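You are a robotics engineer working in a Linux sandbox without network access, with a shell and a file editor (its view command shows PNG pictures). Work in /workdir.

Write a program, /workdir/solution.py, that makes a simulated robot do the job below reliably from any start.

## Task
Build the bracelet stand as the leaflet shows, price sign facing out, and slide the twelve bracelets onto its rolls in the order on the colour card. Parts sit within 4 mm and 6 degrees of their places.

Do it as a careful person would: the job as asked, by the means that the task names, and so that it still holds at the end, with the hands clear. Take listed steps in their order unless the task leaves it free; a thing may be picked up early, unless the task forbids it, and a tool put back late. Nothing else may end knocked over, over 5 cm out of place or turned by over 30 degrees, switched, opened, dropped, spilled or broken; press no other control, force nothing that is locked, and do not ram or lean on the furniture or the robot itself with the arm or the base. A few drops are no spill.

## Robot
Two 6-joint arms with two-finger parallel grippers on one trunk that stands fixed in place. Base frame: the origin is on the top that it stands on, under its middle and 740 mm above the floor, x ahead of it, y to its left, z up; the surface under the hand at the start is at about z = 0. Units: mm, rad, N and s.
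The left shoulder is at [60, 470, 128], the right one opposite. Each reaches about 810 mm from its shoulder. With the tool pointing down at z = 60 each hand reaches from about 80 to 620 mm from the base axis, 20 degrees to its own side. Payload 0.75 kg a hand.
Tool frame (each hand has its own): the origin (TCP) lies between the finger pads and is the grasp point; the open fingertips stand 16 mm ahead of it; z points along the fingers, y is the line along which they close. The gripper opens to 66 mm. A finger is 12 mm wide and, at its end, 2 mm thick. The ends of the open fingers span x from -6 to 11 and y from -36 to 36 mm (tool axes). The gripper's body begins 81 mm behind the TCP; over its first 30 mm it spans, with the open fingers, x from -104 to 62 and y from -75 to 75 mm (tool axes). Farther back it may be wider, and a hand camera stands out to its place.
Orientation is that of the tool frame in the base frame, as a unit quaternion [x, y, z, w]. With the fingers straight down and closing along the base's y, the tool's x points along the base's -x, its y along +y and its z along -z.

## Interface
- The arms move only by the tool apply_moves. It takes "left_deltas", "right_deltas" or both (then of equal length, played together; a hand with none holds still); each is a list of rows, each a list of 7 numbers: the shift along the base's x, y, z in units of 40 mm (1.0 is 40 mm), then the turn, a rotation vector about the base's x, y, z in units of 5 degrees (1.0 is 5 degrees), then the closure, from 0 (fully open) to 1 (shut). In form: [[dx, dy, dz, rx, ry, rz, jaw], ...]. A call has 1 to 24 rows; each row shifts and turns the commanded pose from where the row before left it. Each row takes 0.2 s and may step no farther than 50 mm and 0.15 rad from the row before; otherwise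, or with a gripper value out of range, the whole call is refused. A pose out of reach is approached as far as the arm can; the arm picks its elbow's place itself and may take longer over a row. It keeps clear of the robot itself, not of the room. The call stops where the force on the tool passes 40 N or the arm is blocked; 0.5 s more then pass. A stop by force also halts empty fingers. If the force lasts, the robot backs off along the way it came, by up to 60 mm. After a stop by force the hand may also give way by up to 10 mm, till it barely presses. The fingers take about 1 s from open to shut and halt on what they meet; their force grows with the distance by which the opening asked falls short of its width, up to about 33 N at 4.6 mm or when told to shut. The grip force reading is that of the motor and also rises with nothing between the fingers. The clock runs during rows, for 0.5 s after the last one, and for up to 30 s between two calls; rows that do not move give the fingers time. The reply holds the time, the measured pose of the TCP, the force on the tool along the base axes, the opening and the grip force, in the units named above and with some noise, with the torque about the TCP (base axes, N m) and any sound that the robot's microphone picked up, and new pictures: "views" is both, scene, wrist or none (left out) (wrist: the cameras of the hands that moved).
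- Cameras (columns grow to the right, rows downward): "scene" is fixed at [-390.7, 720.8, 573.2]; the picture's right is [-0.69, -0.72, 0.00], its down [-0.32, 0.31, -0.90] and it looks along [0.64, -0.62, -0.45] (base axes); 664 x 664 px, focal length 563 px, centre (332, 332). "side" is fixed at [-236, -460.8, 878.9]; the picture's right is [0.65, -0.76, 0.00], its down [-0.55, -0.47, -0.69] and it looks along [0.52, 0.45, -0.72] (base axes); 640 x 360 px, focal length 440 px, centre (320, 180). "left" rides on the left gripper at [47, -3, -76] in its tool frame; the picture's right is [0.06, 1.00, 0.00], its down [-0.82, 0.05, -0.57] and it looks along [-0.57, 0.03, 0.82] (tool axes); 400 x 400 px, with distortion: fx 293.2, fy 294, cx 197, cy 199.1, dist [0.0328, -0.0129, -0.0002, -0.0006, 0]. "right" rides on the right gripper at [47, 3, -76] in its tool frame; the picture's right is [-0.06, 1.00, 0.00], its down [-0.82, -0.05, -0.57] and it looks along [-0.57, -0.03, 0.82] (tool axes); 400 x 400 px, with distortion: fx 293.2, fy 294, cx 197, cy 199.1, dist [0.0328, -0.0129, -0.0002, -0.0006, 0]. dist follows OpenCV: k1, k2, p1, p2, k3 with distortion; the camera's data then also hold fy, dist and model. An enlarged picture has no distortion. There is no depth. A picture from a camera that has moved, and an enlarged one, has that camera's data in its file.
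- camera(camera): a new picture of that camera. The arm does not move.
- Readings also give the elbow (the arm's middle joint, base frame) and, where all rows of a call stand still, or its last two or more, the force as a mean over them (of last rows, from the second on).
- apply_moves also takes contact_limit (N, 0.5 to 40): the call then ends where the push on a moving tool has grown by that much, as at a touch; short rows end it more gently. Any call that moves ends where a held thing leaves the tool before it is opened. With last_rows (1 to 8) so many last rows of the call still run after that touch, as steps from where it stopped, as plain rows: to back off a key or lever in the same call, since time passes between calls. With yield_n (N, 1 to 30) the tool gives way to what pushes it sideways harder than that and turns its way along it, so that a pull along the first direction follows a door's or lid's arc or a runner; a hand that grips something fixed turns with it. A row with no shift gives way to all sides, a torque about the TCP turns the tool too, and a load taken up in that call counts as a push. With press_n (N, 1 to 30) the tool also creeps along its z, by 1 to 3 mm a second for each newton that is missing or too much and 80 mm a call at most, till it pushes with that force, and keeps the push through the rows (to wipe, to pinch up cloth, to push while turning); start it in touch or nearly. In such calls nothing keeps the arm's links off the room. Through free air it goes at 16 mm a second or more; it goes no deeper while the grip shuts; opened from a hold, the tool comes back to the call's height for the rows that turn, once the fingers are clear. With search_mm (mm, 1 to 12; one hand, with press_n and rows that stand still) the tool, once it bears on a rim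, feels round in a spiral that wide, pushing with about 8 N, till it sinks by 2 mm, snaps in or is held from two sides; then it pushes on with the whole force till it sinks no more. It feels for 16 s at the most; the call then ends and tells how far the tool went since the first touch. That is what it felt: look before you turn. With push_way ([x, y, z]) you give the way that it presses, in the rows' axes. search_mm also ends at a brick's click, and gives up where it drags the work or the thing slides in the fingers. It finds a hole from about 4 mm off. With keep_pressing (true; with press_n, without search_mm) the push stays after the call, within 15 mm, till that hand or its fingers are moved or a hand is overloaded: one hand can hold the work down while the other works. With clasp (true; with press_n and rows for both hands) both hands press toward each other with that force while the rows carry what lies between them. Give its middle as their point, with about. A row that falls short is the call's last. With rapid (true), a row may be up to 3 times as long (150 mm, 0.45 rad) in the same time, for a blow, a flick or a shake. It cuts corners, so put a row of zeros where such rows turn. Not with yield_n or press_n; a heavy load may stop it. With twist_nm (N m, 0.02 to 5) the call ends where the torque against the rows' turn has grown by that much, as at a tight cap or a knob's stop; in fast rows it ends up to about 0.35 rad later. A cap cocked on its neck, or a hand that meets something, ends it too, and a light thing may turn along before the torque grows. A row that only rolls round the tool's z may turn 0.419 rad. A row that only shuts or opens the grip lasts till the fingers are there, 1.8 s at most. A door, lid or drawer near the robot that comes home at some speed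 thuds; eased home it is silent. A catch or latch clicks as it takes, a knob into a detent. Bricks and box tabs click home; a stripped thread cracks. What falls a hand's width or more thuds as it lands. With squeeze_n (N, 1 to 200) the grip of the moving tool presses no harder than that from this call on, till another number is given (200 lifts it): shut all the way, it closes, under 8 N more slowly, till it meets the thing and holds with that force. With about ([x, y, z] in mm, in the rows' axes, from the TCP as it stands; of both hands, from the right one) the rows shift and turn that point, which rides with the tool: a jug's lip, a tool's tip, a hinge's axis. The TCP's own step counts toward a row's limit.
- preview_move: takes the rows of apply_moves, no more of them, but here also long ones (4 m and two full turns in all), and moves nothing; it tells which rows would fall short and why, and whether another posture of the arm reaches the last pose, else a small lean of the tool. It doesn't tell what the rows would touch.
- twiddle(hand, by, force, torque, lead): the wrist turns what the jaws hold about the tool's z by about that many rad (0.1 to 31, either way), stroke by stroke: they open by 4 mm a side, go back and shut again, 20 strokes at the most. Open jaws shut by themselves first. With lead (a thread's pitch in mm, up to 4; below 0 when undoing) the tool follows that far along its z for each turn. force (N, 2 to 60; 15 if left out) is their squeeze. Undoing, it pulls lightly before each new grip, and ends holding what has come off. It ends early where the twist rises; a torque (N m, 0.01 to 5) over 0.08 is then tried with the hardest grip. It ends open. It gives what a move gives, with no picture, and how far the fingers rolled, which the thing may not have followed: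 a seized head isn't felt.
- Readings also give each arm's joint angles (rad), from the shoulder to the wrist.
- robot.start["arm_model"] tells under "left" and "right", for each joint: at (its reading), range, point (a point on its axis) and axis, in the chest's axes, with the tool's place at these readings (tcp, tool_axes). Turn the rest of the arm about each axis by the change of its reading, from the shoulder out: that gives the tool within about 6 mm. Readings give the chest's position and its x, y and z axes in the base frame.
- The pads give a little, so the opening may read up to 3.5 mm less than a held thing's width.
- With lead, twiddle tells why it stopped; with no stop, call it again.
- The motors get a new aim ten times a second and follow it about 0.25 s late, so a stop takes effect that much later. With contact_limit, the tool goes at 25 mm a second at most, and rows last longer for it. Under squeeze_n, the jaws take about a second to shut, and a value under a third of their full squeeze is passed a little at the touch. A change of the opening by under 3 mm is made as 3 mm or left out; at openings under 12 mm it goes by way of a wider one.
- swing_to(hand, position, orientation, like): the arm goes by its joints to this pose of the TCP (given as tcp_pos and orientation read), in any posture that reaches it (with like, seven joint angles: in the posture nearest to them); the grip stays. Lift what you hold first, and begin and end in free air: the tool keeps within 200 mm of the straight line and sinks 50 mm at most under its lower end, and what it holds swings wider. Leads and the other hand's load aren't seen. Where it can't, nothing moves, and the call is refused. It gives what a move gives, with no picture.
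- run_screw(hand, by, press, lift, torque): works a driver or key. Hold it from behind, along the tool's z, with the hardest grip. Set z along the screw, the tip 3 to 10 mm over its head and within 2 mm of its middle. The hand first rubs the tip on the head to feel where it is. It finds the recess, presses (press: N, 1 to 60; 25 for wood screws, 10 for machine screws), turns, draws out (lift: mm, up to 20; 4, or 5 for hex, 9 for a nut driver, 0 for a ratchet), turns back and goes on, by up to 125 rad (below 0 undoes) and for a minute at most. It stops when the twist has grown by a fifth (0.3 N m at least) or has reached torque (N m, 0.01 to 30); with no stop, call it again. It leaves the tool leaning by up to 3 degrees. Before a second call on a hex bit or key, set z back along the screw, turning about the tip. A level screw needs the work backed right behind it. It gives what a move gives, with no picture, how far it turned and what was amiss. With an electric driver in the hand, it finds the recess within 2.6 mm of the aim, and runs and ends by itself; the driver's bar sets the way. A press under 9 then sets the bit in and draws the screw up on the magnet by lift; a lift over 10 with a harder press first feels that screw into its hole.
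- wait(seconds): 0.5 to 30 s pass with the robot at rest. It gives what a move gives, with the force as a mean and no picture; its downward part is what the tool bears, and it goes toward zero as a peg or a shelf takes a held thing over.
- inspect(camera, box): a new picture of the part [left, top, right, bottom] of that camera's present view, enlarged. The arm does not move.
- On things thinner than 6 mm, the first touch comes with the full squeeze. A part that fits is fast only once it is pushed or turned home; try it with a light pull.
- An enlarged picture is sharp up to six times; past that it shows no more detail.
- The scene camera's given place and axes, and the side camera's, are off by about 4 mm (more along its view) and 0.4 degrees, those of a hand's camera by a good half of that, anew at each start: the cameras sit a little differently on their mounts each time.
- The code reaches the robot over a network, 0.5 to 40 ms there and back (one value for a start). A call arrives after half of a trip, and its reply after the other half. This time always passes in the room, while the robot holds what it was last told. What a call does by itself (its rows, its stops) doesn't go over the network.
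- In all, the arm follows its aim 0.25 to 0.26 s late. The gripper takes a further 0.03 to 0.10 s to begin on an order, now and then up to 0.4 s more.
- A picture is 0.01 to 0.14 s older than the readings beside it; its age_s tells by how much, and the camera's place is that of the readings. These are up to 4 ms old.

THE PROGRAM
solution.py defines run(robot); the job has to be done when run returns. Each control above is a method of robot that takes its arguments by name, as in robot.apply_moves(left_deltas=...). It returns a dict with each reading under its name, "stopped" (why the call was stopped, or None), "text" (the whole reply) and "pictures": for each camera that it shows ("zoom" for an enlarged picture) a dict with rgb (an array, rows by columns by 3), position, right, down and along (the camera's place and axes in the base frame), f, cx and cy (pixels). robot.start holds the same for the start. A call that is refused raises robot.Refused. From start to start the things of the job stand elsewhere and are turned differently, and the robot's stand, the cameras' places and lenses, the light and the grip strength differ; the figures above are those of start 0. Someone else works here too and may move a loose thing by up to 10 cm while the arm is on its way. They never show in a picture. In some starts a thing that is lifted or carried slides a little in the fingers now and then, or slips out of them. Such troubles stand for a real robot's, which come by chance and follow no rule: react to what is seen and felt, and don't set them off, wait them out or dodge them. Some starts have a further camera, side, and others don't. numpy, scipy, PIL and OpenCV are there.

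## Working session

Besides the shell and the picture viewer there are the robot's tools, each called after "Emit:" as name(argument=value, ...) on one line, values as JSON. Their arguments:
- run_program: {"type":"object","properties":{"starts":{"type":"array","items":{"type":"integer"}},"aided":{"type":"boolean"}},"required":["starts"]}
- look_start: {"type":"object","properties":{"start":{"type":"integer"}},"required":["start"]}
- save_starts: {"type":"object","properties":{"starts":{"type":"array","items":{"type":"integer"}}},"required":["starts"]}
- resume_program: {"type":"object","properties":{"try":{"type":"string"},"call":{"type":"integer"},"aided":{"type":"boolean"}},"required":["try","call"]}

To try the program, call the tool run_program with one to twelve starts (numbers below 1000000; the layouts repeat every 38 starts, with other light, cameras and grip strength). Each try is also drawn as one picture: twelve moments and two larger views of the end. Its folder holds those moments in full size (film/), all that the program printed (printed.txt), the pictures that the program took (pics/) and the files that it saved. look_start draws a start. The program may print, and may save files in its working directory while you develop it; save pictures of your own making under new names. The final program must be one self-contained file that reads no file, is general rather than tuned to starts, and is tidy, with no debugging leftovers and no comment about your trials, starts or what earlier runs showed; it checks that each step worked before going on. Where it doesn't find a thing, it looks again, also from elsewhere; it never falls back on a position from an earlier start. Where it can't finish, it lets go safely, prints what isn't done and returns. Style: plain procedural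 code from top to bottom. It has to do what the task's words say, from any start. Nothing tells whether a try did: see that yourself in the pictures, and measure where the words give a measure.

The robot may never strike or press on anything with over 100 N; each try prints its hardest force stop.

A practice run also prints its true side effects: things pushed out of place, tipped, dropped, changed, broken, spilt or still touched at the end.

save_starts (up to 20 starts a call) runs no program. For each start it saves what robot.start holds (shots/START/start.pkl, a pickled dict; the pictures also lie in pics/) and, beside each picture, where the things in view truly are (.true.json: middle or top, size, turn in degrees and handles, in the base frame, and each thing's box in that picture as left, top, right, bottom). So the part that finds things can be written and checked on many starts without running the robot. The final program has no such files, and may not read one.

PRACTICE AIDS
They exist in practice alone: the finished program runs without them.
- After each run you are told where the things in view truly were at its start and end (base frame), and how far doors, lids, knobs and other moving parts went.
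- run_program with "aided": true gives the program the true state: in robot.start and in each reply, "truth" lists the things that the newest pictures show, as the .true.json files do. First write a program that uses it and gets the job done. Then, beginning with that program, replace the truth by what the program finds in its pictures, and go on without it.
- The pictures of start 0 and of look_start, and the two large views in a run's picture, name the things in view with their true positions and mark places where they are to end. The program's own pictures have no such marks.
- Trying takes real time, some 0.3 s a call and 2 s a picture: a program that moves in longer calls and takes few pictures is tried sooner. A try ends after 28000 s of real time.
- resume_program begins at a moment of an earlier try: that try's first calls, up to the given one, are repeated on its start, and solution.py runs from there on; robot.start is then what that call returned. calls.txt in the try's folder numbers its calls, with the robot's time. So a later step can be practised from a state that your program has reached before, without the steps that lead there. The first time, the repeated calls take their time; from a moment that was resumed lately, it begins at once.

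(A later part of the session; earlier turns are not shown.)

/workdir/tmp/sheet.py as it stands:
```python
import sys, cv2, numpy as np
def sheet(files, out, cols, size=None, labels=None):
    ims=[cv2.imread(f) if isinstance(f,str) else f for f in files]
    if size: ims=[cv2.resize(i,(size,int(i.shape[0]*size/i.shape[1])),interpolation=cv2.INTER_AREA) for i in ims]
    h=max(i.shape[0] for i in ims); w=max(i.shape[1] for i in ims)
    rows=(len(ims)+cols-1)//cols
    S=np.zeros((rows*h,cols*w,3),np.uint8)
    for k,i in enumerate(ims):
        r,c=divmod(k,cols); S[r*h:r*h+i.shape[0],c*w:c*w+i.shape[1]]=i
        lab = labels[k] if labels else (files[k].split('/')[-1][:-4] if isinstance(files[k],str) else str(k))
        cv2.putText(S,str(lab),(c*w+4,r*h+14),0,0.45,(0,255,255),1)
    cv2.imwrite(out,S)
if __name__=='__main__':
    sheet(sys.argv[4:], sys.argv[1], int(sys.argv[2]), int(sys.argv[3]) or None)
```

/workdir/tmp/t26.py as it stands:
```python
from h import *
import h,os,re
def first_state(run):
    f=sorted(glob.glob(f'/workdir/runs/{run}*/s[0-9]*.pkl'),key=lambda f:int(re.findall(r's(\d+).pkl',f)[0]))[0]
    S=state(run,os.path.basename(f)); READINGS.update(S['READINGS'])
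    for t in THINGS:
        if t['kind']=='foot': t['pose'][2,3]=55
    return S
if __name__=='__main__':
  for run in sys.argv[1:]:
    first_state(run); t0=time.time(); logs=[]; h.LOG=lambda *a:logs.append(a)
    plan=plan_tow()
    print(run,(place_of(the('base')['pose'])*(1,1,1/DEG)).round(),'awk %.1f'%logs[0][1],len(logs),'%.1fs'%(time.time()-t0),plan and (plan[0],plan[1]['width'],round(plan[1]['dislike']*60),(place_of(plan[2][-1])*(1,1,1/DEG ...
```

```bash
cd /workdir; cat src/j_handle.py src/k_build.py
```

```text
# ---------------------------------------------------------------- taking and letting go

SQUEEZE = {'bracelet': 14}
# Where a hand that is in among things has to go, in a straight line, before it can travel.
WAY_OUT = {}
# Room on the table that the base is going to need.
KEEP_FREE = []


def tool_for(thing, pose):
    """The pose of the tool at which the thing that it holds has a given pose."""
    return pose @ inv(thing['grip'])


def take(hand, thing, option, lift):
    """Looks at a thing from close by, grips it and lifts it."""
    go_home(other(hand))
    set_jaw(hand, opening_for(option['width']))
    thing['failed grasps'].append(thing['pose'] @ option['pose'])
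    travel(hand, inverse(hand, thing['pose'] @ option['pose'] @ frame(-STAND_OFF * Z)))
    picture, known = look(hand), thing['pose']
    shown = refit(thing, [picture], (4, 4, 3, 1, 1, 3))
    SHOW(picture, 'take')
    seen, thing['pose'] = thing['pose'], known
    if not shown:
        raise Setback('the %s is not where it was' % name_of(thing))
    goal = seen @ option['pose']
    WAY_OUT[hand] = goal @ frame(-STAND_OFF * Z)
    move(hand, goal @ frame(-STAND_OFF / 2 * Z))
    if gap(hand) - option['width'] < 9:
        settle(hand, goal @ frame(-20 * Z), goal[:3, 2], 1.5)
    move(hand, goal @ frame(-5 * Z), speed=10)
    if norm(difference(tool_pose(hand), goal)[:3]) > 11:
        raise Setback('the fingers met something beside the %s' % name_of(thing))
    move(hand, goal, speed=5)
    LOG('   at grasp', difference(tool_pose(hand), goal)[:3], 'dislike', option['dislike'])
    set_jaw(hand, 0, squeeze_n=SQUEEZE.get(thing['kind'], 200))
    LOG('   gripped', gap(hand), READINGS[hand + '_gripper_force'])
    if not max(option['width'] - 6, 0.5) < gap(hand) < option['width'] + 2.5:
        set_jaw(hand, opening_for(option['width']))
        raise Setback('the fingers did not close on the %s as they should' % name_of(thing))
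    thing.update(hand=hand, fitted=False, on=None, width=gap(hand), grip=inv(tool_pose(hand)) @ seen)
    thing['failed grasps'].clear()
    WAY_OUT[hand] = frame(lift) @ tool_pose(hand)
    leave(hand)


def leave(hand):
    if hand in WAY_OUT:
        move(hand, WAY_OUT.pop(hand), speed=12)


def let_go(thing):
    hand = thing['hand']
    thing.update(hand=None, lost=True)
    set_jaw(hand, opening_for(thing['width']))
    WAY_OUT[hand] = tool_pose(hand) @ frame(-STAND_OFF * Z)
    leave(hand)


def recover():
    """Gets the hands out from among the things, and notes what they have lost."""
    for hand in HANDS:
        for action in (lambda: play({hand: []}, rest=4), lambda: leave(hand)):
            thing = held_by(hand)
            try:
                action()
            except Setback:
                pass
            if thing and gap(hand) < max(thing['width'] - 8, 0.5):
                print('The', name_of(thing), 'has slipped out.')
                thing.update(hand=None, lost=True)


def best_plan(things, lift, place, carry):
    """Cost, hand, thing and grasp for bringing one of the things to a place; each hand prefers its own side."""
    plans = []
    for hand in HANDS:
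        for thing in things:
            cost, option = best_grasp(hand, thing, lift, place, carry)
            plans.append((min(cost, 99) + norm(thing['pose'][:3, 3] - SHOULDER[hand]) / 100, hand, thing, option))
    return min(plans, key=lambda plan: plan[0])


def free_spots(thing):
    """Poses on the table, clear of all else, where a thing could be put down; the handier ones first."""
    places = RANDOM.uniform((110, -400, -np.pi), (520, 400, np.pi), (2500, 3))
    rests = PUT_DOWN[thing['kind']]
    poses = on_table(places, rests[RANDOM.integers(len(rests), size=len(places))])
    points = apply(poses, np.vstack([corners_of(*part[:3]) for part in PARTS[thing['kind']]]))
    room = np.min([distance_to(near, points * (1, 1, 0) + 10 * Z).min(1) for near in all_but(thing) + KEEP_FREE], 0)
    order = np.argsort(0.5 * np.abs(places[:, 1]) + 0.3 * norm(places[:, :2] - thing['pose'][:2, 3], axis=1) - 4 * room.clip(max=45))
    return poses[order][room[order] > 18]


def put_down(thing, spot):
    """Lowers a held thing until the table bears it."""
    hand = thing['hand']
    spot = easiest(thing, spot, LIFT)
    WAY_OUT.pop(hand, None)
    travel(hand, inverse(hand, tool_for(thing, frame(LIFT) @ spot)))
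    WAY_OUT[hand] = tool_pose(hand)
    for height in (20, 10, *range(7, -12, -2)):
        move(hand, tool_for(thing, frame(height * Z) @ spot), speed=8)
        if height < 10 and thing['pose'][2, 3] - spot[2, 3] - height > 2.5:
            break
    let_go(thing)
    thing.update(pose=spot, lost=False)


def easiest(thing, place, carry):
    """Of the poses in which a held thing fills a place, the one that suits the arm best."""
    ways = place @ SYMMETRY[thing['kind']]
    costs = effort(thing['hand'], tool_for(thing, ways), thing['width'], carry, all_but(thing))
    return ways[costs.argmin()] if costs.min() < np.inf else None


def shift(thing, lift, *destination):
    """Puts a thing down at a free spot; with a place and a way out, where a hand can take it as that needs."""
    print('Moving the', name_of(thing), 'to a handier spot.')
    home, hand = thing['pose'], thing['hand']
    for spot in free_spots(thing)[:120]:
        plan = None if hand else best_plan([thing], lift, spot, LIFT)
        if easiest(thing, spot, LIFT) is not None if hand else plan[3]:
            thing['pose'] = spot
            usable = not destination or best_plan([thing], LIFT, *destination)[3]
            thing['pose'] = home
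            if usable:
                if not hand:
                    take(plan[1], thing, plan[3], lift)
                if easiest(thing, spot, LIFT) is not None:
                    return put_down(thing, spot)
                raise Setback('the %s lies badly in the hand' % name_of(thing))
    raise Setback('the %s is out of reach' % name_of(thing))


def persist(step, task):
    """Repeats a step of a task, and starts afresh after each setback. Tells whether the task got done."""
    complaints = []
    for task['round'] in range(30):
        try:
            if the('base')['lost']:
                search(the('base'))
            if step(task):
                return True
        except Setback as setback:
            print('Trying again:', setback)
            recover()
            complaints.append(str(setback))
            if complaints.count(complaints[-1]) > 7:
                break
    return False


# ---------------------------------------------------------------- fitting the parts

DEPTH = 20
TENON = 17
PEGS = {'short post': np.array([11, 11, 51]), 'tall post': np.array([11, 11, 88.5]), 'sign': np.array([30, 8, 22.5])}
SOCKETS = {'short post': -35, 'tall post': 65, 'sign': -85}
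CORNERS = np.array([(1, 1), (1, -1), (-1, 1), (-1, -1)])
# Along a roll: the bracelets' places from left to right, where one is held before it goes on, and just after.
STATIONS = (-72, -50, -28, 28, 50, 72)
ENTRY = 122
ROLL_END = 78
HANG = BORE - 18
SKEW_ALLOWED = 1.6 * DEG
TURN_ALLOWED = {'short post': 5, 'tall post': 5, 'sign': 5, 'roll': 2.5, 'bracelet': 4}


def place_for(job):
    """Where a job's part belongs, and the way from there out into the open."""
    base = the('base')['pose']
    if job['kind'] in PEGS:
        return base @ frame((0, SOCKETS[job['kind']], 15 - DEPTH + PEGS[job['kind']][2])), LIFT
    seat = job['on']['part']
    if job['kind'] == 'roll':
        top = apply(seat['pose'], [(PEGS[seat['kind']][2] - TENON + 21) * Z])[0]
        return frame(top - base[:3, 3]) @ base, LIFT
    centre = seat['pose'][:3, 3] + job['station'] * base[:3, 0]
    return frame(centre - base[:3, 3]) @ base, (np.sign(job['station']) * ENTRY - job['station']) * base[:3, 0]


def misplacement(thing, job):
    """By how many mm and degrees a thing is off its place."""
    place, _ = place_for(job)
    if thing['kind'] == 'bracelet':
        offset = apply(inv(place), [thing['pose'][:3, 3] + HANG * Z])[0]
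        return norm(offset * (1, 1, 0.3)), np.arccos(min(1, abs(thing['pose'][:3, 0] @ place[:3, 0]))) / DEG
    steps = difference(place @ SYMMETRY[thing['kind']], thing['pose'])
    return norm(steps[0, :3]), norm(steps[:, 3:], axis=1).min() / DEG


def lower(thing, goal, slack, speed=3):
    """Moves a held thing to a pose, and checks that nothing holds it up."""
    move(thing['hand'], tool_for(thing, goal), speed=speed)
    LOG('   lower', difference(goal, thing['pose']) / np.repeat([1, DEG], 3), READINGS[thing['hand'] + '_ft_force'])
    if thing['pose'][2, 3] - goal[2, 3] > slack:
        ease(thing['hand'])
        raise Setback('the %s does not go in' % name_of(thing))


def cocked(place, half, corner, share, inward, height):
    """The pose of a peg that leans, by a share, so that one corner of its foot leads; that corner is
    a height above its place and moved inward from it."""
    lean = np.arctan(2 / half[:2]) * corner * share
    tip = np.r_[corner, -1] * half
    return place @ frame(tip + np.r_[-inward * corner, height], (-lean[1], lean[0], 0)) @ frame(-tip)


def set_peg(thing, job):
    """Dips one corner of a post or the sign into its socket, slides it into the socket's corner and rights it."""
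    hand, half, place = thing['hand'], PEGS[thing['kind']], easiest(thing, *place_for(job))
    leaning = tool_for(thing, np.array([cocked(place, half, corner, 1, 0, DEPTH) for corner in CORNERS]))
    costs = effort(hand, leaning, thing['width'], 25 * Z, all_but(thing)).clip(max=99) - joint_room(inverse(hand, leaning))
    corner = CORNERS[np.argmin(costs + 2 * (np.arange(4) != RANDOM.integers(4)) * (job['tries'] > 1))]
    travel(hand, inverse(hand, tool_for(thing, cocked(place, half, corner, 1, 3.5, DEPTH + 22))))
    for _ in range(3):
        before = thing['pose']
        if not measure(other(hand), [thing]):
            raise Setback('the %s does not show in the hand' % name_of(thing))
        if norm(difference(before, thing['pose'])[3:]) > 60 * DEG:
            raise Setback('the %s is the wrong way round' % name_of(thing))
        change = difference(before, thing['pose'])
        move(hand, tool_for(thing, cocked(place, half, corner, 1, 3.5, DEPTH + 11)), speed=6)
        if norm(change[3:]) < 8 * DEG:
            break
    WAY_OUT[hand] = frame(15 * Z) @ tool_pose(hand)
    settle(hand, tool_for(thing, cocked(place, half, corner, 1, 3.5, DEPTH + 3)), -Z, 1.5)
    for stages in ([(1, 3.5, 6), (1, -4, 7)], [(1, -10, 5.5)], [(0.2, -3, 9), (0, 0, 12)]):
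        if len(stages) > 1 or thing['pose'][2, 3] - cocked(place, half, corner, 1, 0, DEPTH - 7)[2, 3] > 2.5:
            move(hand, *[tool_for(thing, cocked(place, half, corner, share, inward, DEPTH - dip)) for share, inward, dip in stages],
                 speed=2.5, in_touch=True)
            LOG('   dip', difference(cocked(place, half, corner, *stages[-1][:2], DEPTH - stages[-1][2]), thing['pose']) / np.repeat([1, DEG], 3), READINGS[hand + '_ft_force'])
    if thing['pose'][2, 3] - place[2, 3] > DEPTH - 3.5:
        raise Setback('the %s does not go in' % name_of(thing))
    WAY_OUT[hand] = tool_for(thing, frame(LIFT) @ place)
    for height, slack in ((6, 7), (1, 6)):
        lower(thing, frame(height * Z) @ place, slack)
    let_go(thing)
    thing['pose'] = place
    return measure(hand, [thing])


def set_roll(roll, job):
    """Lowers a roll onto the tenon of its post."""
    hand, post = roll['hand'], job['on']['part']
    travel(hand, inverse(hand, tool_for(roll, frame((TENON + 22) * Z) @ easiest(roll, *place_for(job)))))
    for _ in range(3):
        before = roll['pose']
        if not measure(other(hand), [post, roll]):
            raise Setback('the roll and its post do not show')
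        place = easiest(roll, *place_for(job))
        if place is None or norm(difference(place, roll['pose'])[3:]) > 60 * DEG:
            raise Setback('the roll is the wrong way round')
        change = difference(before, roll['pose'])
        move(hand, tool_for(roll, frame((TENON + 11) * Z) @ place), speed=6)
        if norm(change[3:]) < 8 * DEG:
            break
    WAY_OUT[hand] = tool_for(roll, frame(LIFT) @ place)
    settle(hand, tool_for(roll, frame((TENON + 5) * Z) @ place), -Z, 1.2)
    for height, slack in ((TENON, 12), (TENON - 4, 9), (TENON - 8, 6.5), (4, 7), (0.5, 6)):
        lower(roll, frame(height * Z) @ place, slack)
    let_go(roll)
    roll['pose'] = place
    return measure(hand, [post, roll])


def skew(roll):
    """The angle by which a roll's heading differs from the base's."""
    return (place_of(roll['pose'])[2] - place_of(the('base')['pose'])[2] + np.pi / 2) % np.pi - np.pi / 2


def thread(ring, job):
    """Slides a bracelet along its roll without touching it, and hangs it at its place."""
    hand, roll, station = ring['hand'], job['on']['part'], abs(job['station'])
    stand = [roll, the('base')] + [thing for thing in THINGS if thing['fitted'] and thing['kind'] in PEGS]
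    place, carry = place_for(job)
    place, outward = easiest(ring, place, carry), unit(carry)

    def on_roll(along, height=0):
        swing = motion_about(roll['pose'][:3, 3], np.r_[np.zeros(5), skew(roll)])
        return swing @ frame((along - station) * outward + height * Z) @ place

    def slide(along, speed, slack):
        move(hand, tool_for(ring, on_roll(along)), speed=speed)
        LOG('   slid', along, difference(on_roll(along), ring['pose'])[:3])
        if norm(difference(on_roll(along), ring['pose'])[:3]) > slack:
            raise Setback('the %s does not go onto the roll' % name_of(ring))

    def sight(spread=(5, 5, 5, 5, 5, 5)):
        picture = steady(look(hand), stand)
        hidden = in_sight(picture, points_in(ring), all_but(ring)).mean() < 0.15
        if not (hidden or refit(ring, [picture], spread)):
            SHOW(picture, 'no bracelet')
            raise Setback('the %s is not where it should be' % name_of(ring))
        SHOW(picture, 'bracelet')
        return not hidden and picture['doubt'] < 0.8

    def check_roll():
        roll['lost'] = not measure(other(hand), [roll])
        LOG('   skew', skew(roll) / DEG)
        if roll['lost']:
            raise Setback('the roll does not show on its post')

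    travel(hand, inverse(hand, tool_for(ring, on_roll(ENTRY))))
    if job['tries'] > 1 or job['station'] == STATIONS[-1]:
        check_roll()
    for _ in range(4):
        sight()
        miss = difference(ring['pose'], on_roll(ENTRY))
        slide(ENTRY - 10, 8, 10)
        if norm(miss[3:]) < 10 * DEG:
            break
    WAY_OUT[hand] = tool_for(ring, on_roll(ENTRY))
    slide(ENTRY - 30, 5, 6.5)
    slide(ROLL_END, 6, 6.5)
    sight()
    for _ in range(3):
        if abs(skew(roll)) > SKEW_ALLOWED:
            aside = -np.sign(skew(roll)) * HANG * np.cross(Z, outward)
            for _ in range(2):
                move(hand, tool_for(ring, frame((ROLL_END - station) * outward + aside) @ place), speed=2)
            move(hand, tool_for(ring, frame(-0.8 * aside) @ ring['pose']), speed=3)
            check_roll()
            WAY_OUT[hand] = tool_for(ring, on_roll(ENTRY))
            sight()
    if station < max(STATIONS):
        slide(station + 10, 8, 7)
        sight()
    for _ in range(5):
        move(hand, tool_for(ring, on_roll(station, 3 - HANG)), speed=3)
        LOG('   hung', difference(on_roll(station), ring['pose'])[:3])
        if abs(difference(on_roll(station), ring['pose'])[:3] @ outward) < 0.8:
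            break
    let_go(ring)
    ring.update(pose=on_roll(station, -HANG), on=roll)
    return sight((2, 2, 2, 3, 3, 3))


def landings(thing, job):
    """Where on the stand a part may have come to rest."""
    place, carry = place_for(job)
    if distance_to(thing, place[None, :3, 3]) > norm(carry) + 40:
        return []
    if thing['kind'] == 'bracelet':
        return [frame(unit(carry) * step - HANG * Z) @ place for step in np.arange(0, 92 - abs(job['station']), 8)]
    return [place]


def fetch(job):
    """Takes the job's part, or the handier of two alike, so that it can be brought to its place."""
    place, carry = place_for(job)
    parts = [thing for thing in THINGS if (thing['kind'], thing['colour']) == (job['kind'], job['colour']) and not thing['fitted']]
    if not parts:
        return take_stock([], [(job['kind'], job['colour'])])
    _, hand, thing, _ = best_plan([job['part']] if 'part' in job else parts, LIFT, place, carry)
    job['part'] = thing
    on_stand = misplacement(thing, job)[0] < norm(carry) - 20
    if not on_stand:
        locate(thing, hand)
    lift = carry + HANG * Z if on_stand else LIFT
    _, hand, _, option = best_plan([thing], lift, place, carry)
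    if option is None:
        return shift(thing, lift, place, carry)
    take(hand, thing, option, lift)


def advance(job):
    """Does what comes next for a job. Tells whether the pictures show its part in its place."""
    thing = job.get('part')
    if thing and thing['lost']:
        search(thing, landings(thing, job))
        if misplacement(thing, job)[0] < 15:
            thing['lost'] = True
            thing['lost'] = not measure(free_hand(thing['pose'][:3, 3]), [thing])
            if thing['lost']:
                return False
    if not (thing and thing['hand']):
        if thing:
            off, turned = misplacement(thing, job)
            leeway = 0.3 * np.clip(job['tries'] - 1, 0, 4)
            LOG('   off by %.1f mm %.1f deg' % (off, turned))
            thing['fitted'] = off < 2.5 + leeway and turned < TURN_ALLOWED[thing['kind']] + leeway
            if thing['fitted']:
                return True
        fetch(job)
    elif easiest(thing, *place_for(job)) is None or job['tries'] >= job['regripped'] + 3:
        job['regripped'] = job['tries']
        shift(thing, LIFT, *place_for(job))
    else:
        job['tries'] += 1
        thing['lost'] = not {'roll': set_roll, 'bracelet': thread}.get(job['kind'], set_peg)(thing, job)
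    return False


def plan_jobs(colours):
    """The steps of the leaflet. The bracelets go on from the middle outward, on each side in turn."""
    jobs = []
    for level, kind in enumerate(('short post', 'tall post')):
        post = {'kind': kind}
        roll = {'kind': 'roll', 'on': post}
        jobs += [post, roll] + [{'kind': 'bracelet', 'colour': colours[6 * level + k], 'on': roll, 'station': STATIONS[k]}
                                for k in (2, 3, 1, 4, 0, 5)]
    jobs.append({'kind': 'sign'})
    for job in jobs:
        job.update(colour=job.get('colour'), tries=0, regripped=0)
    return jobs
```

```bash
cd /workdir; cat src/l_room.py src/m_main.py src/g_survey.py src/e_calib.py
```

```text
# ---------------------------------------------------------------- bringing the base within reach

# The base is too heavy to lift; it is drawn along by a wall between one of its openings and its edge.
# For each wall: its middle, the way outward and its thickness.
WALLS = ([((0, 90.9, 12), Y, 28.2), ((0, -99.4, 12), -Y, 11.2)]
         + [((side * 40.9, y, 12), side * X, 58.2) for side in (-1, 1) for y in (-35, 65)])
FOOTPRINT = np.array([(x, y, -5) for x in np.linspace(-70, 70, 9) for y in np.linspace(-105, 105, 13)
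                      if abs(x) == 70 or abs(y) == 105])
FRICTION_RADIUS = 100
HANDY_PLACE = np.array([350, 0])
AWKWARD = 3.2


def awkwardness(pose):
    """The effort of the hardest step, were the stand built with its base at a pose."""
    base, worst = the('base'), 0
    home, base['pose'] = base['pose'], pose
    things = [thing for thing in THINGS if thing['kind'] not in PUT_DOWN or thing['kind'] == 'tall post']
    for job in plan_jobs(COLOURS * 2):
        place, carry = place_for(job)
        things = [thing for thing in things if thing['kind'] != job['kind'] or 'hand' not in thing]
        if abs(job.get('station', 0)) < 30:
            costs, usual = [], [option for option in GRASPS[job['kind']] if option['dislike'] < 2.5 and fits(job['kind'], option)
                                and (job['kind'] in PEGS or abs((RESTS[job['kind']][0] @ option['pose'])[2, 2]) > 0.65)]
            for width in {option['width'] for option in usual}:
                options = [option for option in usual if option['width'] == width]
                tools = (place @ SYMMETRY[job['kind']])[:, None] @ np.array([option['pose'] for option in options])
                costs += [(effort(hand, tools.reshape(-1, 4, 4), width, carry, things).reshape(tools.shape[:2])
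                           + [option['dislike'] for option in options]).min() for hand in HANDS]
            worst = max(worst, min(*costs, 20))
        job['part'] = {'kind': job['kind'], 'pose': place}
        things.append(job['part'])
    base['pose'] = home
    return worst


def remoteness(poses):
    """A rough measure of how far the base is from lying handy, with its front where a wrist can get to."""
    front = apply(poses, [-175 * Y])[..., 0, :2]
    reach = np.min([norm(front - SHOULDER[hand][:2], axis=-1) for hand in HANDS], 0)
    return norm(poses[..., :2, 3] - HANDY_PLACE, axis=-1) / 100 + (reach - 520).clip(0) / 30


def tow_paths(point, outward, count):
    """Poses of the base while a point of it is drawn along random lines with one bend, and the rest trails behind."""
    poses = [np.tile(the('base')['pose'], (count, 1, 1))]
    angles, bends = np.cumsum(RANDOM.normal(0, (0.7, 1), (count, 2)), 1), RANDOM.integers(4, 24, count)
    for row in range(18):
        ways = 20 * (poses[0] @ turn(Z, np.where(2 * row < bends, *angles.T)))[:, :3, :3] @ outward
        pins = apply(poses[-1], [point])[:, 0]
        levers = pins - poses[-1][:, :3, 3]
        swings = np.cross(levers, ways) * Z / ((levers ** 2).sum(1, keepdims=True) + FRICTION_RADIUS ** 2)
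        poses.append(motion_about(pins, np.c_[ways, swings]) @ poses[-1])
    return np.stack(poses, 1)


def brushes(paths, thing):
    """For each pose of the paths, whether the base has come too close to a thing by then."""
    room = distance_to(thing, apply(paths, FOOTPRINT)).min(-1)
    return np.minimum.accumulate(room, -1) < np.minimum(18 if thing['kind'] in PUT_DOWN else 12, room[..., :1] - 2)


def tow_grasp(poses, point, outward, width):
    """Cost, hand and grasp for holding a wall of the base along a path."""
    things = [thing for thing in all_but(the('base')) if not brushes(poses, thing)[-1]]
    options = [grasp(point, side * outward, -Z, tilt, 10, width, abs(tilt) / 60) for side in (-1, 1) for tilt in range(-40, 41, 10)]
    return min(((effort(hand, poses @ option['pose'], width, 0 * Z, things).max() + option['dislike'], hand, option)
                for hand in HANDS for option in options), key=lambda way: way[0])


def plan_tow():
    """The best way to draw the base to where the stand is easier to build, or None if it is as well left."""
    base, candidates = the('base'), []
    awkward = awkwardness(base['pose'])
    LOG('awkward', awkward)
    if awkward < AWKWARD:
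        return None
    for wall in WALLS:
        if tow_grasp(base['pose'][None], *wall)[0] < np.inf:
            paths = tow_paths(*wall[:2], 400)
            trouble = 0.5 + 0.03 * np.arange(paths.shape[1])
            for thing in all_but(base):
                trouble = trouble + brushes(paths, thing) * (0.15 if thing['kind'] in ('bracelet', 'roll', 'sign') else 99)
            rough = trouble + remoteness(paths)
            candidates += [(rough[k, end], trouble[k, end], paths[k, :end + 1], wall) for k, end in enumerate(rough.argmin(1))]
    best, tried = (awkward + 0.3 * remoteness(base['pose']), None), [base['pose']]
    for _, trouble, poses, wall in sorted(candidates, key=lambda candidate: candidate[0]):
        if len(tried) < 40 and norm(difference(np.array(tried), poses[-1]) * np.repeat([1, 120], 3), axis=1).min() > 18:
            tried.append(poses[-1])
            cost, hand, option = tow_grasp(poses, *wall)
            cost = trouble + 0.2 * cost + 0.3 * remoteness(poses[-1])
            if cost < best[0] - 1:
                cost += awkwardness(poses[-1])
                LOG('  tow', wall[0], place_of(poses[-1]) * (1, 1, 1 / DEG), hand, trouble, 'cost', cost)
                best = min(best, (cost, (hand, option, poses)), key=lambda plan: plan[0])
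    return best[1]


def tow(hand, option, poses):
    base = the('base')
    try:
        take(hand, base, option, 0 * Z)
        tools = tool_for(base, poses[1:] @ inv(poses[0]) @ base['pose'])
        move(hand, *tools, speed=7, in_touch=True)
        lag = difference(tool_pose(hand), tools[-1])[:3].clip(-30, 30) * (1, 1, 0)
        move(hand, frame(0.8 * lag) @ tools[-1], speed=7, in_touch=True)
        LOG('   towed', place_of(base['pose']) * (1, 1, 1 / DEG), place_of(poses[-1]) * (1, 1, 1 / DEG), READINGS[hand + '_ft_force'], gap(hand))
        ease(hand)
    finally:
        base['lost'] = True
        if base['hand']:
            let_go(base)


def make_room(task):
    """Does what comes next to bring the base within easy reach. Tells whether it can stay where it is."""
    for thing in THINGS:
        if thing['lost']:
            search(thing)
    held = [thing for thing in THINGS if thing['hand']]
    if not held and (not KEEP_FREE or task['round'] % 7 == 0):
        KEEP_FREE.clear()
        task['plan'] = plan_tow() if task['tows'] < 5 else None
        if task['plan'] is None:
            return True
        KEEP_FREE.extend({'kind': 'base', 'pose': pose} for pose in task['plan'][2])
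    blocking = held or [thing for thing in THINGS if thing['kind'] in PUT_DOWN and brushes(task['plan'][2], thing)[-1]]
    if blocking:
        if not held:
            locate(blocking[0], free_hand(blocking[0]['pose'][:3, 3]))
        shift(blocking[0], LIFT)
    else:
        KEEP_FREE.clear()
        task['tows'] += 1
        tow(*task['plan'])
    return False


# ---------------------------------------------------------------- the job

def read_card():
    """The bracelets' colours from left to right, for the lower roll and then the upper one."""
    card, pictures, votes = the('card'), [], np.zeros((len(CARD_BARS), len(COLOURS)))
    spots = np.array(CARD_BARS)[:, None] + RANDOM.uniform(-1, 1, (20, 3)) * (4, 0, 10) - 1.5 * Y
    hand = free_hand(card['pose'][:3, 3])
    for _ in range(5):
        view_things(hand, [(apply(card['pose'], spots.reshape(-1, 3)), None)], (300, 360), (35, 50), pictures)
        pictures.append(look(hand))
        if not refit(card, pictures[-1:], (10, 10, 3, 1, 1, 4)):
            pose = find('card', pictures[-1:], known=all_but(card))
            if pose is None:
                continue
            card['pose'] = pose
        SHOW(pictures[-1], 'card')
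        for vote, points in zip(votes, apply(card['pose'], spots)):
            pixels = project(pictures[-1], points[in_sight(pictures[-1], points, all_but(card))])[0]
            vote += [pixel_values(paint(pictures[-1], colour), pixels).sum() / len(points) for colour in COLOURS]
        colours, ranked = [COLOURS[k] for k in votes.argmax(1)], np.sort(votes)
        LOG('card', colours, ranked[:, -1], ranked[:, -2])
        if sorted(colours) == sorted(COLOURS * 2) and (ranked[:, -1] > 2 * ranked[:, -2] + 0.3).all():
            return colours
    raise Setback('the colour card cannot be read')


def stand_clear():
    """Puts down what the hands still hold, and takes them away from the work."""
    recover()
    KEEP_FREE.clear()
    for hand in HANDS:
        for spot in free_spots(held_by(hand))[:40] if held_by(hand) else ():
            try:
                if held_by(hand) and easiest(held_by(hand), spot, LIFT) is not None:
                    put_down(held_by(hand), spot)
            except Setback:
                recover()
        try:
            go_home(hand)
        except Setback as setback:
            print('Not done:', setback)


def run(robot):
    global ROBOT
    ROBOT = robot
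    READINGS.update({name: value for name, value in robot.start.items() if name.startswith(HANDS)})
    jobs = []
    try:
        take_stock(get_bearings(), STOCK)
        jobs = plan_jobs(read_card())
        dump('s%d.pkl' % _N[0], jobs)
        if not persist(make_room, {'tows': 0}):
            stand_clear()
        dump('s%d.pkl' % _N[0], jobs)
        for job in jobs:
            LOG('==', name_of(job), job.get('station', ''))
            if not persist(advance, job):
                raise Setback('the %s could not be fitted' % name_of(job))
            dump('s%d.pkl' % _N[0], jobs)
        print('The stand is built.')
    except Setback as setback:
        undone = [name_of(job) for job in jobs if not job.get('part', {}).get('fitted')]
        print('Stopped: %s. Not done: %s.' % (setback, ', '.join(undone) or 'the whole job'))
    stand_clear()


# ---------------------------------------------------------------- getting to know the table

# Bearing toward the middle, distance out, pitch and height of the views over the table.
SURVEYS = ([(68, 250, 72, 350), (48, 170, 72, 350), (20, 170, 72, 350), (-12, 170, 72, 350),
            (-3, 340, 62, 350), (22, 340, 62, 350), (45, 340, 62, 350)],
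           [(58, 330, 76, 340), (85, 230, 72, 350), (35, 140, 78, 330), (0, 140, 78, 330), (-22, 170, 72, 350),
            (8, 410, 70, 350), (34, 410, 70, 350)])
STOCK = ([('card', None), ('leaflet', None), ('full holder', None)] + [('roll', None), ('rack', None)] * 2
         + [('bracelet', colour) for colour in COLOURS] * 2 + [('sign', None)])


def survey(views):
    """Pictures of the table from both hands, high above everything on it."""
    pictures = []
    for hand in HANDS if len(THINGS) > 3 else ():
        go_home(hand)
        set_jaw(hand, 66)
    for view in views:
        play({hand: leg(hand, joints(hand), survey_joints(hand, *view)) for hand in HANDS})
        pictures += [look(hand) for hand in HANDS]
    play({hand: leg(hand, joints(hand), HOME[hand]) for hand in HANDS})
    return pictures


def base_views(hand, centre, count):
    """Pictures of the base from postures that differ as much as they can."""
    postures, pictures = viewpoints(hand, centre, (290, 380), (45, 60, 75, 88))[0], []
    chosen = [HOME[hand]]
    for _ in range(min(count, len(postures))):
        chosen.append(postures[cdist(postures, chosen, 'seuclidean', V=[0.3, 0.5, 0.5, 1, 0.5, 3]).min(1).argmax()])
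    for q in sorted(chosen[1:], key=lambda q: q[5]):
        if route(hand, q) is not None:
            travel(hand, q)
            pictures.append(look(hand))
    go_home(hand)
    return pictures


def get_bearings():
    """Calibrates cameras and arms, and finds the base. Gives the pictures taken."""
    add_thing('trunk', LYING)
    for hand in HANDS:
        add_thing('foot', frame(SHOULDER[hand] * (1, 1, 0) + 55 * Z) @ LYING)
    play({hand: leg(hand, joints(hand), joints(hand) + (0, -0.2, 0.05, 0, 0, 0)) for hand in HANDS})
    pictures = survey(SURVEYS[0])
    for hand in HANDS:
        own = [picture for picture in pictures if picture['hand'] == hand]
        measure_table_tint(hand, own)
        calibrate_mount(hand, own[:4])
    for picture in pictures:
        picture['pose'] = forward(picture['hand'], picture['joints']) @ CAMERA_MOUNT[picture['hand']]
        picture['free'] = free_pixels(picture)
    pose = calibrate_joints(pictures)
    if pose is None:
        pictures += survey(SURVEYS[1])
        pose = calibrate_joints(pictures)
    if pose is None:
        raise Setback('the base was not found')
    LIMITS.update(floor=175, wall=620)
    for hand in HANDS:
        pictures += base_views(hand, pose[:3, 3], 6)
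    LIMITS.update(floor=0, wall=WALL)
    add_thing('base', calibrate_joints(pictures))
    return pictures


def take_stock(pictures, wanted):
    """Finds the wanted things on the table, and looks again from elsewhere for those that it misses."""
    missing = list(wanted)
    for views in ((), SURVEYS[1], SURVEYS[0]):
        pictures += survey(views)
        for kind, colour in list(missing):
            pose = find_leaflet(pictures) if kind == 'leaflet' else find(kind, pictures, colour)
            LOG('found', kind, colour, None if pose is None else pose[:3, 3].round())
            if pose is not None:
                missing.remove((kind, colour))
                for part, place in IN_HOLDER.items() if kind == 'full holder' else [(kind, (0, 0, 0))]:
                    add_thing(part, pose @ frame(place), colour)
        if all(kind == 'rack' for kind, _ in missing):
            return
    print('Not found:', ', '.join(name_of({'kind': kind, 'colour': colour}) for kind, colour in missing))


# ---------------------------------------------------------------- calibration

def calibrate_mount(hand, pictures):
    """Finds where the camera sits on the hand from where the open fingers show."""
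    spread = np.array([3, 2, 3.5, 1e-4, 1e-4, 1e-4])
    for narrowing in (1, 0.2):
        found = []
        for picture in pictures:
            view = dict(picture, pose=CAMERA_MOUNT[hand], free=np.pad(np.ones_like(picture['free'])[4:-4, 4:-4], 4))
            for side in (-1, 1):
                corners = finger_points(picture['gap'], side)
                points = np.linspace(corners[:-1], corners[1:], 22)[1:-1].reshape(-1, 3)
                ways = np.tile(unit(np.diff(corners, axis=0)), (20, 1))
                inside = pixel_values(view['free'], project(view, points)[0])
                contrast, jacobian, pitch, _, _ = edge_profiles(view, points[inside], ways[inside], np.zeros(3), spread * narrowing)
                found.append((contrast, jacobian, np.full(inside.sum(), pitch)))
        contrast, jacobian, pitch = (np.concatenate(column) for column in zip(*found))
        step = best_step(contrast / (contrast + 60), jacobian, spread * narrowing, (0, spread))
        step = polish(contrast, jacobian, pitch, step, (0, spread))[0]
        CAMERA_MOUNT[hand] = frame(-step[:3]) @ CAMERA_MOUNT[hand]


def sight_base(picture):
    """The base's pose as one picture has it, and by how much its openings favour it over the half-turned one."""
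    if 'base' not in picture:
        picture['base'] = None, 0
        enough = (paint(picture, 'walnut') * picture['free']).sum() > 5000
        pose = find('base', [picture], known=[], spread=(8, 8, 15, 3, 3, 5), level=False) if enough else None
        if pose is not None and in_sight(picture, apply(pose, corners_of(*PARTS['base'][0][:3])), []).mean() > 0.6:
            ways = [{'kind': 'base', 'colour': None, 'pose': pose @ turn(Z, angle)} for angle in (0, np.pi)]
            fits = [align([way], [picture], (3, 3, 5, 1.5, 1.5, 1.5), []) for way in ways]
            k = int(fits[1][1] > fits[0][1])
            if fits[k][1] > 0.7:
                picture['base'] = inv(picture['pose']) @ fits[k][0] @ ways[k]['pose'], fits[k][1] - fits[1 - k][1]
    return picture['base']


def calibrate_joints(pictures):
    """Finds the errors of the joint readings that make all views of the base agree. Gives the base's pose."""
    sightings = [picture for picture in pictures if sight_base(picture)[1] > 0.05]
    if not sightings:
        return None
    start = np.array([place_of(picture['pose'] @ picture['base'][0]) for picture in sightings])
    start = start[np.argmax(np.cos(start[:, 2] - start[:, 2:]) @ [picture['base'][1] for picture in sightings])]
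    sightings = [picture for picture in sightings if np.cos(place_of(picture['pose'] @ picture['base'][0])[2] - start[2]) > 0.8]

    def misfit(values):
        pose = on_table(start + values[:3] * (1, 1, DEG), RESTS['base'][0])
        errors = dict(zip(HANDS, values[3:].reshape(2, 6) * DEG))
        seen = np.array([forward(picture['hand'], picture['joints'] + errors[picture['hand']])
                         @ CAMERA_MOUNT[picture['hand']] @ picture['base'][0] for picture in sightings])
        return np.r_[(difference(pose, seen) / np.repeat([1.5, 0.45 * DEG], 3)).ravel(), values[3:] / np.tile(np.repeat([1, 3], 3), 2)]

    values = least_squares(misfit, np.zeros(15), loss='soft_l1', max_nfev=25, ftol=1e-4).x
    JOINT_ERROR.update(zip(HANDS, values[3:].reshape(2, 6) * DEG))
    for picture in pictures:
        picture['pose'] = forward(picture['hand'], picture['joints'] + JOINT_ERROR[picture['hand']]) @ CAMERA_MOUNT[picture['hand']]
    LOG('calibrated', [sum(p['hand'] == h for p in sightings) for h in HANDS], values.round(1), np.median(abs(misfit(values))).round(2))
    return on_table(start + values[:3] * (1, 1, DEG), RESTS['base'][0])
```

```bash
cd /workdir; cat tmp/e9.py; cat tmp/sum2.sh; cat tmp/ed.py; ls runs | tail -20
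```

```text
def run(robot):
    jobs = begin(robot, '/workdir/runs/022_start13/s587.pkl'); job = jobs[-1]
    for k in range(7):
        LOG('== sign', k); job.update(tries=0, regripped=0)
        persist(advance, job, 'x')
        LOG('TRUTH', truth('sign'), truth('base'))
        job['part']['fitted'] = False; fetch(job)
#!/bin/bash
# only the unusual events of runs given by number prefix
for n in "$@"; do for d in /workdir/runs/${n}*; do echo "## ${d##*/}"; 
awk '/\] ==/{job=$3" "$4" "$5; sub(/ bracelet/,"",job); n=0; next}
/off by/{n++; if($4>=2.5&&$4<60)print "  "$1, job, "off", $4"/"$6; next}
/PRINT|stopped|TEXT|Trace|Error|real time|towed/{sub(/PRINT /,""); sub(/Trying again: /,"! "); print "  "substr($0,1,125)}' $d/out.txt | uniq -f1 -c | sed 's/^ *1 //' | head -${N:-30}; done; done
def sub(f,a,b,n=1):
    f='/workdir/src/'+[x for x in __import__('os').listdir('/workdir/src') if x.startswith(f+'_')][0]
    s=open(f).read(); assert s.count(a)>=1,(f,a); assert n==0 or s.count(a)==1,('ambiguous',f,a); open(f,'w').write(s.replace(a,b))
def between(f,a,b,new):
    f='/workdir/src/'+[x for x in __import__('os').listdir('/workdir/src') if x.startswith(f+'_')][0]
    s=open(f).read(); i=s.index(a); j=s.index(b,i) if b else len(s); open(f,'w').write(s[:i]+new+s[j:])
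021_start9
022_start0
022_start11
022_start13
023_start13
024_start17
024_start18
024_start2
024_start4
024_start5
024_start9
025_start13
026_start1
026_start17
026_start2
026_start3
026_start4
026_start5
026_start6
026_start7
```

```bash
cd /workdir; cat tmp/h.py; cat tmp/t29.py; sed -n 1,210p src/c_pictures.py | sed -n 95,210p
```

```text
import sys,pickle,glob,time,json
sys.path.insert(0,'/workdir/tmp')
from sheet import sheet
LOG=SHOW=lambda *a,**k:None
for _f in sorted(glob.glob('/workdir/src/*.py')): exec(compile(open(_f).read(),_f,'exec'))
np.set_printoptions(precision=2,suppress=True,linewidth=170)
def overlay(pic,things=None,scale=1,col=(0,255,0),crop=None):
    im=cv2.resize(pic['rgb'][...,::-1].clip(0,255).astype(np.uint8),None,fx=scale,fy=scale,interpolation=cv2.INTER_CUBIC)
    eye=pic['pose'][:3,3]
    for t in (THINGS if things is None else things):
        P,W=edge_points(t,eye,max(.5,3*norm(t['pose'][:3,3]-eye)/pic['f'])); s=in_sight(pic,P,THINGS+[t])
        for u in project(pic,P[s])[0]: cv2.circle(im,tuple(np.int32(((u+.5)*scale-.5)*16)),6,col,-1,cv2.LINE_AA,4)
    return im
def truth_things(T):
    out=[]
    for t in T:
        n=t['name']; c=np.array(t['centre'],float); M=frame(c)@turn(Z,t['yaw']*DEG)
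        k='base' if 'base' in n else 'short post' if 'short' in n else 'tall post' if 'tall' in n else 'roll' if 'roll' in n else 'bracelet' if 'bracelet' in n else None
        if k=='bracelet' and c[2]<15: M=M@turn(Y,np.pi/2)
        if k: out.append((k,M))
    return out
RUNS=['007_start13']+['008_start%d'%n for n in (0,2,43,9,49,12,17,56)]
def load(run):
    L=pickle.load(open(f'/workdir/runs/{run}/log.pkl','rb')); return L
def pics_of(L,tags=('survey','calib')):
    out=[]
    for e in L:
        if e['tag'] in tags and e.get('pictures'):
            READINGS.update(e)
            for h in HANDS:
                if h in e['pictures']: out.append(dict(develop(h,e['pictures'][h]),tag=e['tag']))
    return out
PC={'red':(0,0,255),'orange':(0,128,255),'yellow':(0,255,255),'green':(0,200,0),'teal':(255,255,0),'purple':(255,0,200),'walnut':(60,40,150),'oak':(60,140,190),'velvet':(150,0,0),'pale':(255,255,255)}
def paintview(p):
    im=sum(paint(p,k)[...,None]*np.array(c) for k,c in PC.items())
    return (im*p['free'][...,None]+40*~p['free'][...,None]).clip(0,255).astype(np.uint8)
def recs(run):
    R=pickle.load(open(glob.glob(f'/workdir/runs/{run}*/aligns.pkl')[0],'rb'))
    for r in R:
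        r['pictures']=[dict(p,rgb=p['rgb'].astype(np.float32),paints={}) for p in r['pictures']]
    return R
def replay(r,jitter=0,spread=None):
    TABLE_TINT.update(r['tint']); THINGS[:]=r['others']+r['things']
    return align(r['things'],r['pictures'],r['spread'] if spread is None else spread,r['others'])
def dif(r,motion):
    P=r['things'][0]['pose']; return difference(P,motion@P)/np.repeat([1,DEG],3)
def view_rec(r,motion,scale=1):
    THINGS[:]=r['others']+[dict(t,pose=motion@t['pose']) for t in r['things']]
    return [overlay(p,THINGS[len(r['others']):],scale) for p in r['pictures']]
def state(run,name='state.pkl'):
    S=pickle.load(open(glob.glob(f'/workdir/runs/{run}*/{name}')[0],'rb')); THINGS[:]=S['THINGS']; [t.setdefault('failed grasps',[]) for t in THINGS]
    for k,v in S.items():
        if k not in('THINGS','N','JOBS'): globals()[k].update(v)
    return S
from t26 import *
def redo(r,M):
    TABLE_TINT.update(r['tint']); t=dict(r['things'][0]); THINGS[:]=r['others']+[t]
    if t['hand']:
        tool=t['pose']@inv(t['grip']); h.tool_pose=lambda hand:tool
    old=t['pose']; ok=refit(t,r['pictures'],r['spread']); return ok,(difference(old,t['pose'])/np.repeat([1,DEG],3))
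if __name__=='__main__':
  h.LOG=lambda *a:print('      ',*a[2:])
  for run,Ns in (('026_start5',(406,239)),('026_start2',(427,895)),('026_start7',(201,563,575))):
    for r in [r for r in recs(run) if r['N'] in Ns and r['things'][0].get('hand')]:
        print(run,r['N'],r['things'][0]['kind'],'was %.2f'%r['res'][1]); print('   ',redo(r,None)[0])
  h.LOG=lambda *a:None
  for run in ('026_start6','026_start17'):
    D=[]
    for r in [r for r in recs(run) if r['things'][0].get('hand') and r['res'][1]>.6]:
        ok,d=redo(r,None); e=d-dif(r,r['res'][0]); D.append(norm(e[:3]))
        if not ok or norm(e[:3])>1.5: print(run,r['N'],r['things'][0]['kind'],ok,d.round(1),dif(r,r['res'][0]).round(1))
    print(run,len(D),np.percentile(D,[50,90]).round(2))
    centres, radii = picture['balls']
    rays = points - eye
    along = np.clip((centres - eye) @ rays.T / (rays ** 2).sum(1), 0, 1)
    miss = ((centres - eye) ** 2).sum(1)[:, None] + (along ** 2) * (rays ** 2).sum(1) - 2 * along * ((centres - eye) @ rays.T)
    seen &= (miss > (radii[:, None] + 2) ** 2).all(0)
    for thing in things:
        to_thing = thing['pose'][:3, 3] - eye
        near = seen & (norm(np.cross(unit(rays), to_thing), axis=1) < radius_of(thing['kind']))
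        if near.any():
            seen[near] = ~in_the_way(thing, eye, points[near])
    return seen


BINS = np.arange(-40, 41)


def edge_profiles(picture, points, ways, centre, spread):
    """Edge strength across predicted edges, and how a small motion about centre shifts them (in bins)."""
    pixels, depth = project(picture, points)
    along = unit(project(picture, points + 0.1 * ways)[0] - pixels)
    across = along[:, ::-1] * (-1, 1)
    slope = np.c_[across, -(across * (pixels - picture['centre'])).sum(1) / picture['f']]
    slope = slope * (picture['f'] / depth)[:, None] @ picture['pose'][:3, :3].T
    jacobian = np.c_[slope, np.cross(points - centre, slope)]
    pitch = max(0.4, np.percentile(norm(jacobian * spread, axis=1), 80) / 14)
    grid = (pixels[:, None] + pitch * BINS[:, None] * across[:, None]).astype(np.float32)
    strip = sum(cv2.remap(picture['rgb'], grid + np.float32(k * along[:, None]), None, cv2.INTER_LINEAR,
                          borderMode=cv2.BORDER_REPLICATE) for k in (-1.5, 0, 1.5)) / 3
    contrast = norm(gaussian_filter1d(strip, max(0.7, 0.8 / pitch), axis=1, order=1), axis=2) / min(pitch, 1)
    contrast /= np.sqrt(strip.mean(2).clip(20) / 128)
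    return contrast * pixel_values(picture['free'], grid), jacobian / pitch, pitch, grid, across


def telling(jacobian, spread):
    """Weights for edge points: more for the few that alone hold the fit in some direction."""
    scaled = jacobian * spread
    leverage = ((scaled @ inv(scaled.T @ scaled + 100 * np.eye(6))) * scaled).sum(1)
    return leverage / leverage.sum()


def best_step(strength, jacobian, spread, taken):
    """The small motion that lays most edge points on strong edges, by a narrowing random search."""
    rows, weights = np.arange(len(strength)), telling(jacobian, spread)
    blurred = np.array([gaussian_filter1d(strength, blur, axis=1) for blur in (0.7, 1.4, 2.8, 5.6)])
    blurred[..., [0, -1]] = blurred.mean()
    mean, cover = np.zeros(6), np.diag(spread ** 2)
    for _ in range(9):
        smooth = blurred[(np.log2(((jacobian @ cover) * jacobian).sum(1) + 1) / 2 - 0.8).clip(0, 3).astype(int), rows]
        steps = np.vstack([mean, mean + RANDOM.normal(size=(1500, 6)) @ np.linalg.cholesky(cover).T])
        bins = np.clip(steps @ jacobian.T + 40.5, 0, 80).astype(int)
        score = smooth[rows, bins] @ weights - 0.001 * (((steps + taken[0]) / taken[1]) ** 2).sum(1)
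        best = steps[np.argsort(-score)[:40]]
        mean, cover = best[:8].mean(0), np.cov(best.T) + 0.1 * cover
    return mean


def polish(contrast, jacobian, pitch, step, taken):
    """Refines a motion by least squares on the nearest edges; also gives the share of points on an edge."""
    rows = np.arange(len(contrast))
    peaks = contrast * (contrast >= np.roll(contrast, 1, 1)) * (contrast > np.roll(contrast, -1, 1))
    peaks[:, [0, -1]] = 0
    for reach in (2.5, 1.5, 1.0, 1.0):
        expected = jacobian @ step
        pull = peaks / (peaks + 10) * np.exp(-0.5 * ((BINS - expected[:, None]) / np.maximum(reach / pitch, 1.5)[:, None]) ** 2)
        index = pull.argmax(1).clip(1, 79)
        before, at, after = (contrast[rows, index + k] for k in (-1, 0, 1))
        miss = BINS[index] + np.clip(0.5 * (before - after) / (before - 2 * at + after - 1e-6), -0.5, 0.5) - expected
        weight = pull[rows, index] * np.minimum(pitch, 1) ** 2 / (1 + (miss * np.minimum(pitch, 1) / 0.7) ** 2)
        firmness = jacobian.T * weight @ jacobian + np.diag(taken[1] ** -2.)
        step = step + np.linalg.solve(firmness, jacobian.T @ (weight * miss) - (step + taken[0]) / taken[1] ** 2)
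    close = np.abs(miss) < np.maximum(1.2 / pitch, 0.5 * norm(jacobian[:, :3], axis=1))
    return step, np.mean(close & (at > 3)), firmness


def align(things, pictures, spread, others=None):
    """The motion that lays the things' edges, as one body, on those in the pictures.

    spread: how far off they may be, as mm along and degrees about x, y and z.
    Gives the motion, the share of edge points that it explains and its doubt in mm.
    """
    spread = np.array(spread, float) * [1, 1, 1, DEG, DEG, DEG]
    centre, total, share, doubt = things[0]['pose'][:3, 3], np.zeros(6), 0, np.inf
    others = all_but(*things) if others is None else others
    for narrowing in (1, 0.3, 0.05):
        moved = [dict(thing, pose=motion_about(centre, total) @ thing['pose']) for thing in things]
        found = []
        for picture in pictures:
            eye = picture['pose'][:3, 3]
            for thing in moved:
                spacing = max(4 * norm(thing['pose'][:3, 3] - eye) / picture['f'], radius_of(thing['kind']) / 40)
                points, ways = edge_points(thing, eye, spacing)
                seen = in_sight(picture, points, moved + others) & (np.abs((unit(points - eye) * ways).sum(1)) < 0.97)
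                if seen.sum() > 4:
                    contrast, jacobian, pitch, grid, across = edge_profiles(
                        picture, points[seen], ways[seen], centre + total[:3], spread * narrowing)
                    strength = contrast / (contrast + 10) + paint_steps(picture, thing, points[seen], grid, across, pitch)
                    found.append((contrast, strength, jacobian, np.full(seen.sum(), pitch)))
        if sum(len(entry[0]) for entry in found) < 20:
            return np.eye(4), 0, np.inf
        contrast, strength, jacobian, pitch = (np.concatenate(column) for column in zip(*found))
        step = best_step(strength, jacobian, spread * narrowing, (total, spread)) if narrowing > 0.1 else np.zeros(6)
        step, share, firmness = polish(contrast, jacobian, pitch, step, (total, spread))
        total = np.r_[total[:3] + step[:3], difference(np.eye(4), frame(rotation=step[3:]) @ frame(rotation=total[3:]))[3:]]
        doubt = np.sqrt(np.trace(inv(firmness)[:3, :3]))
    return motion_about(centre, total), share, doubt


def paint_steps(picture, thing, points, grid, across, pitch):
    """Along a thing's outline: how sharply its own paint gives way to another."""
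    eye = picture['pose'][:3, 3]
    aside = np.c_[across, np.zeros(len(across))] @ picture['pose'][:3, :3].T
    before, after = (in_the_way(thing, eye, eye + 3 * (points + side * aside - eye), 0) for side in (-1, 1))
    own = pixel_values(np.max([paint(picture, name) for name in paints_of(thing)], 0), grid)
    width = max(0.7, 1.5 / pitch)
    rise = gaussian_filter1d(own, width, axis=1, order=1) * width * 2.5
    return rise * (after * 1.0 - before)[:, None] * pixel_values(picture['free'], grid)
```

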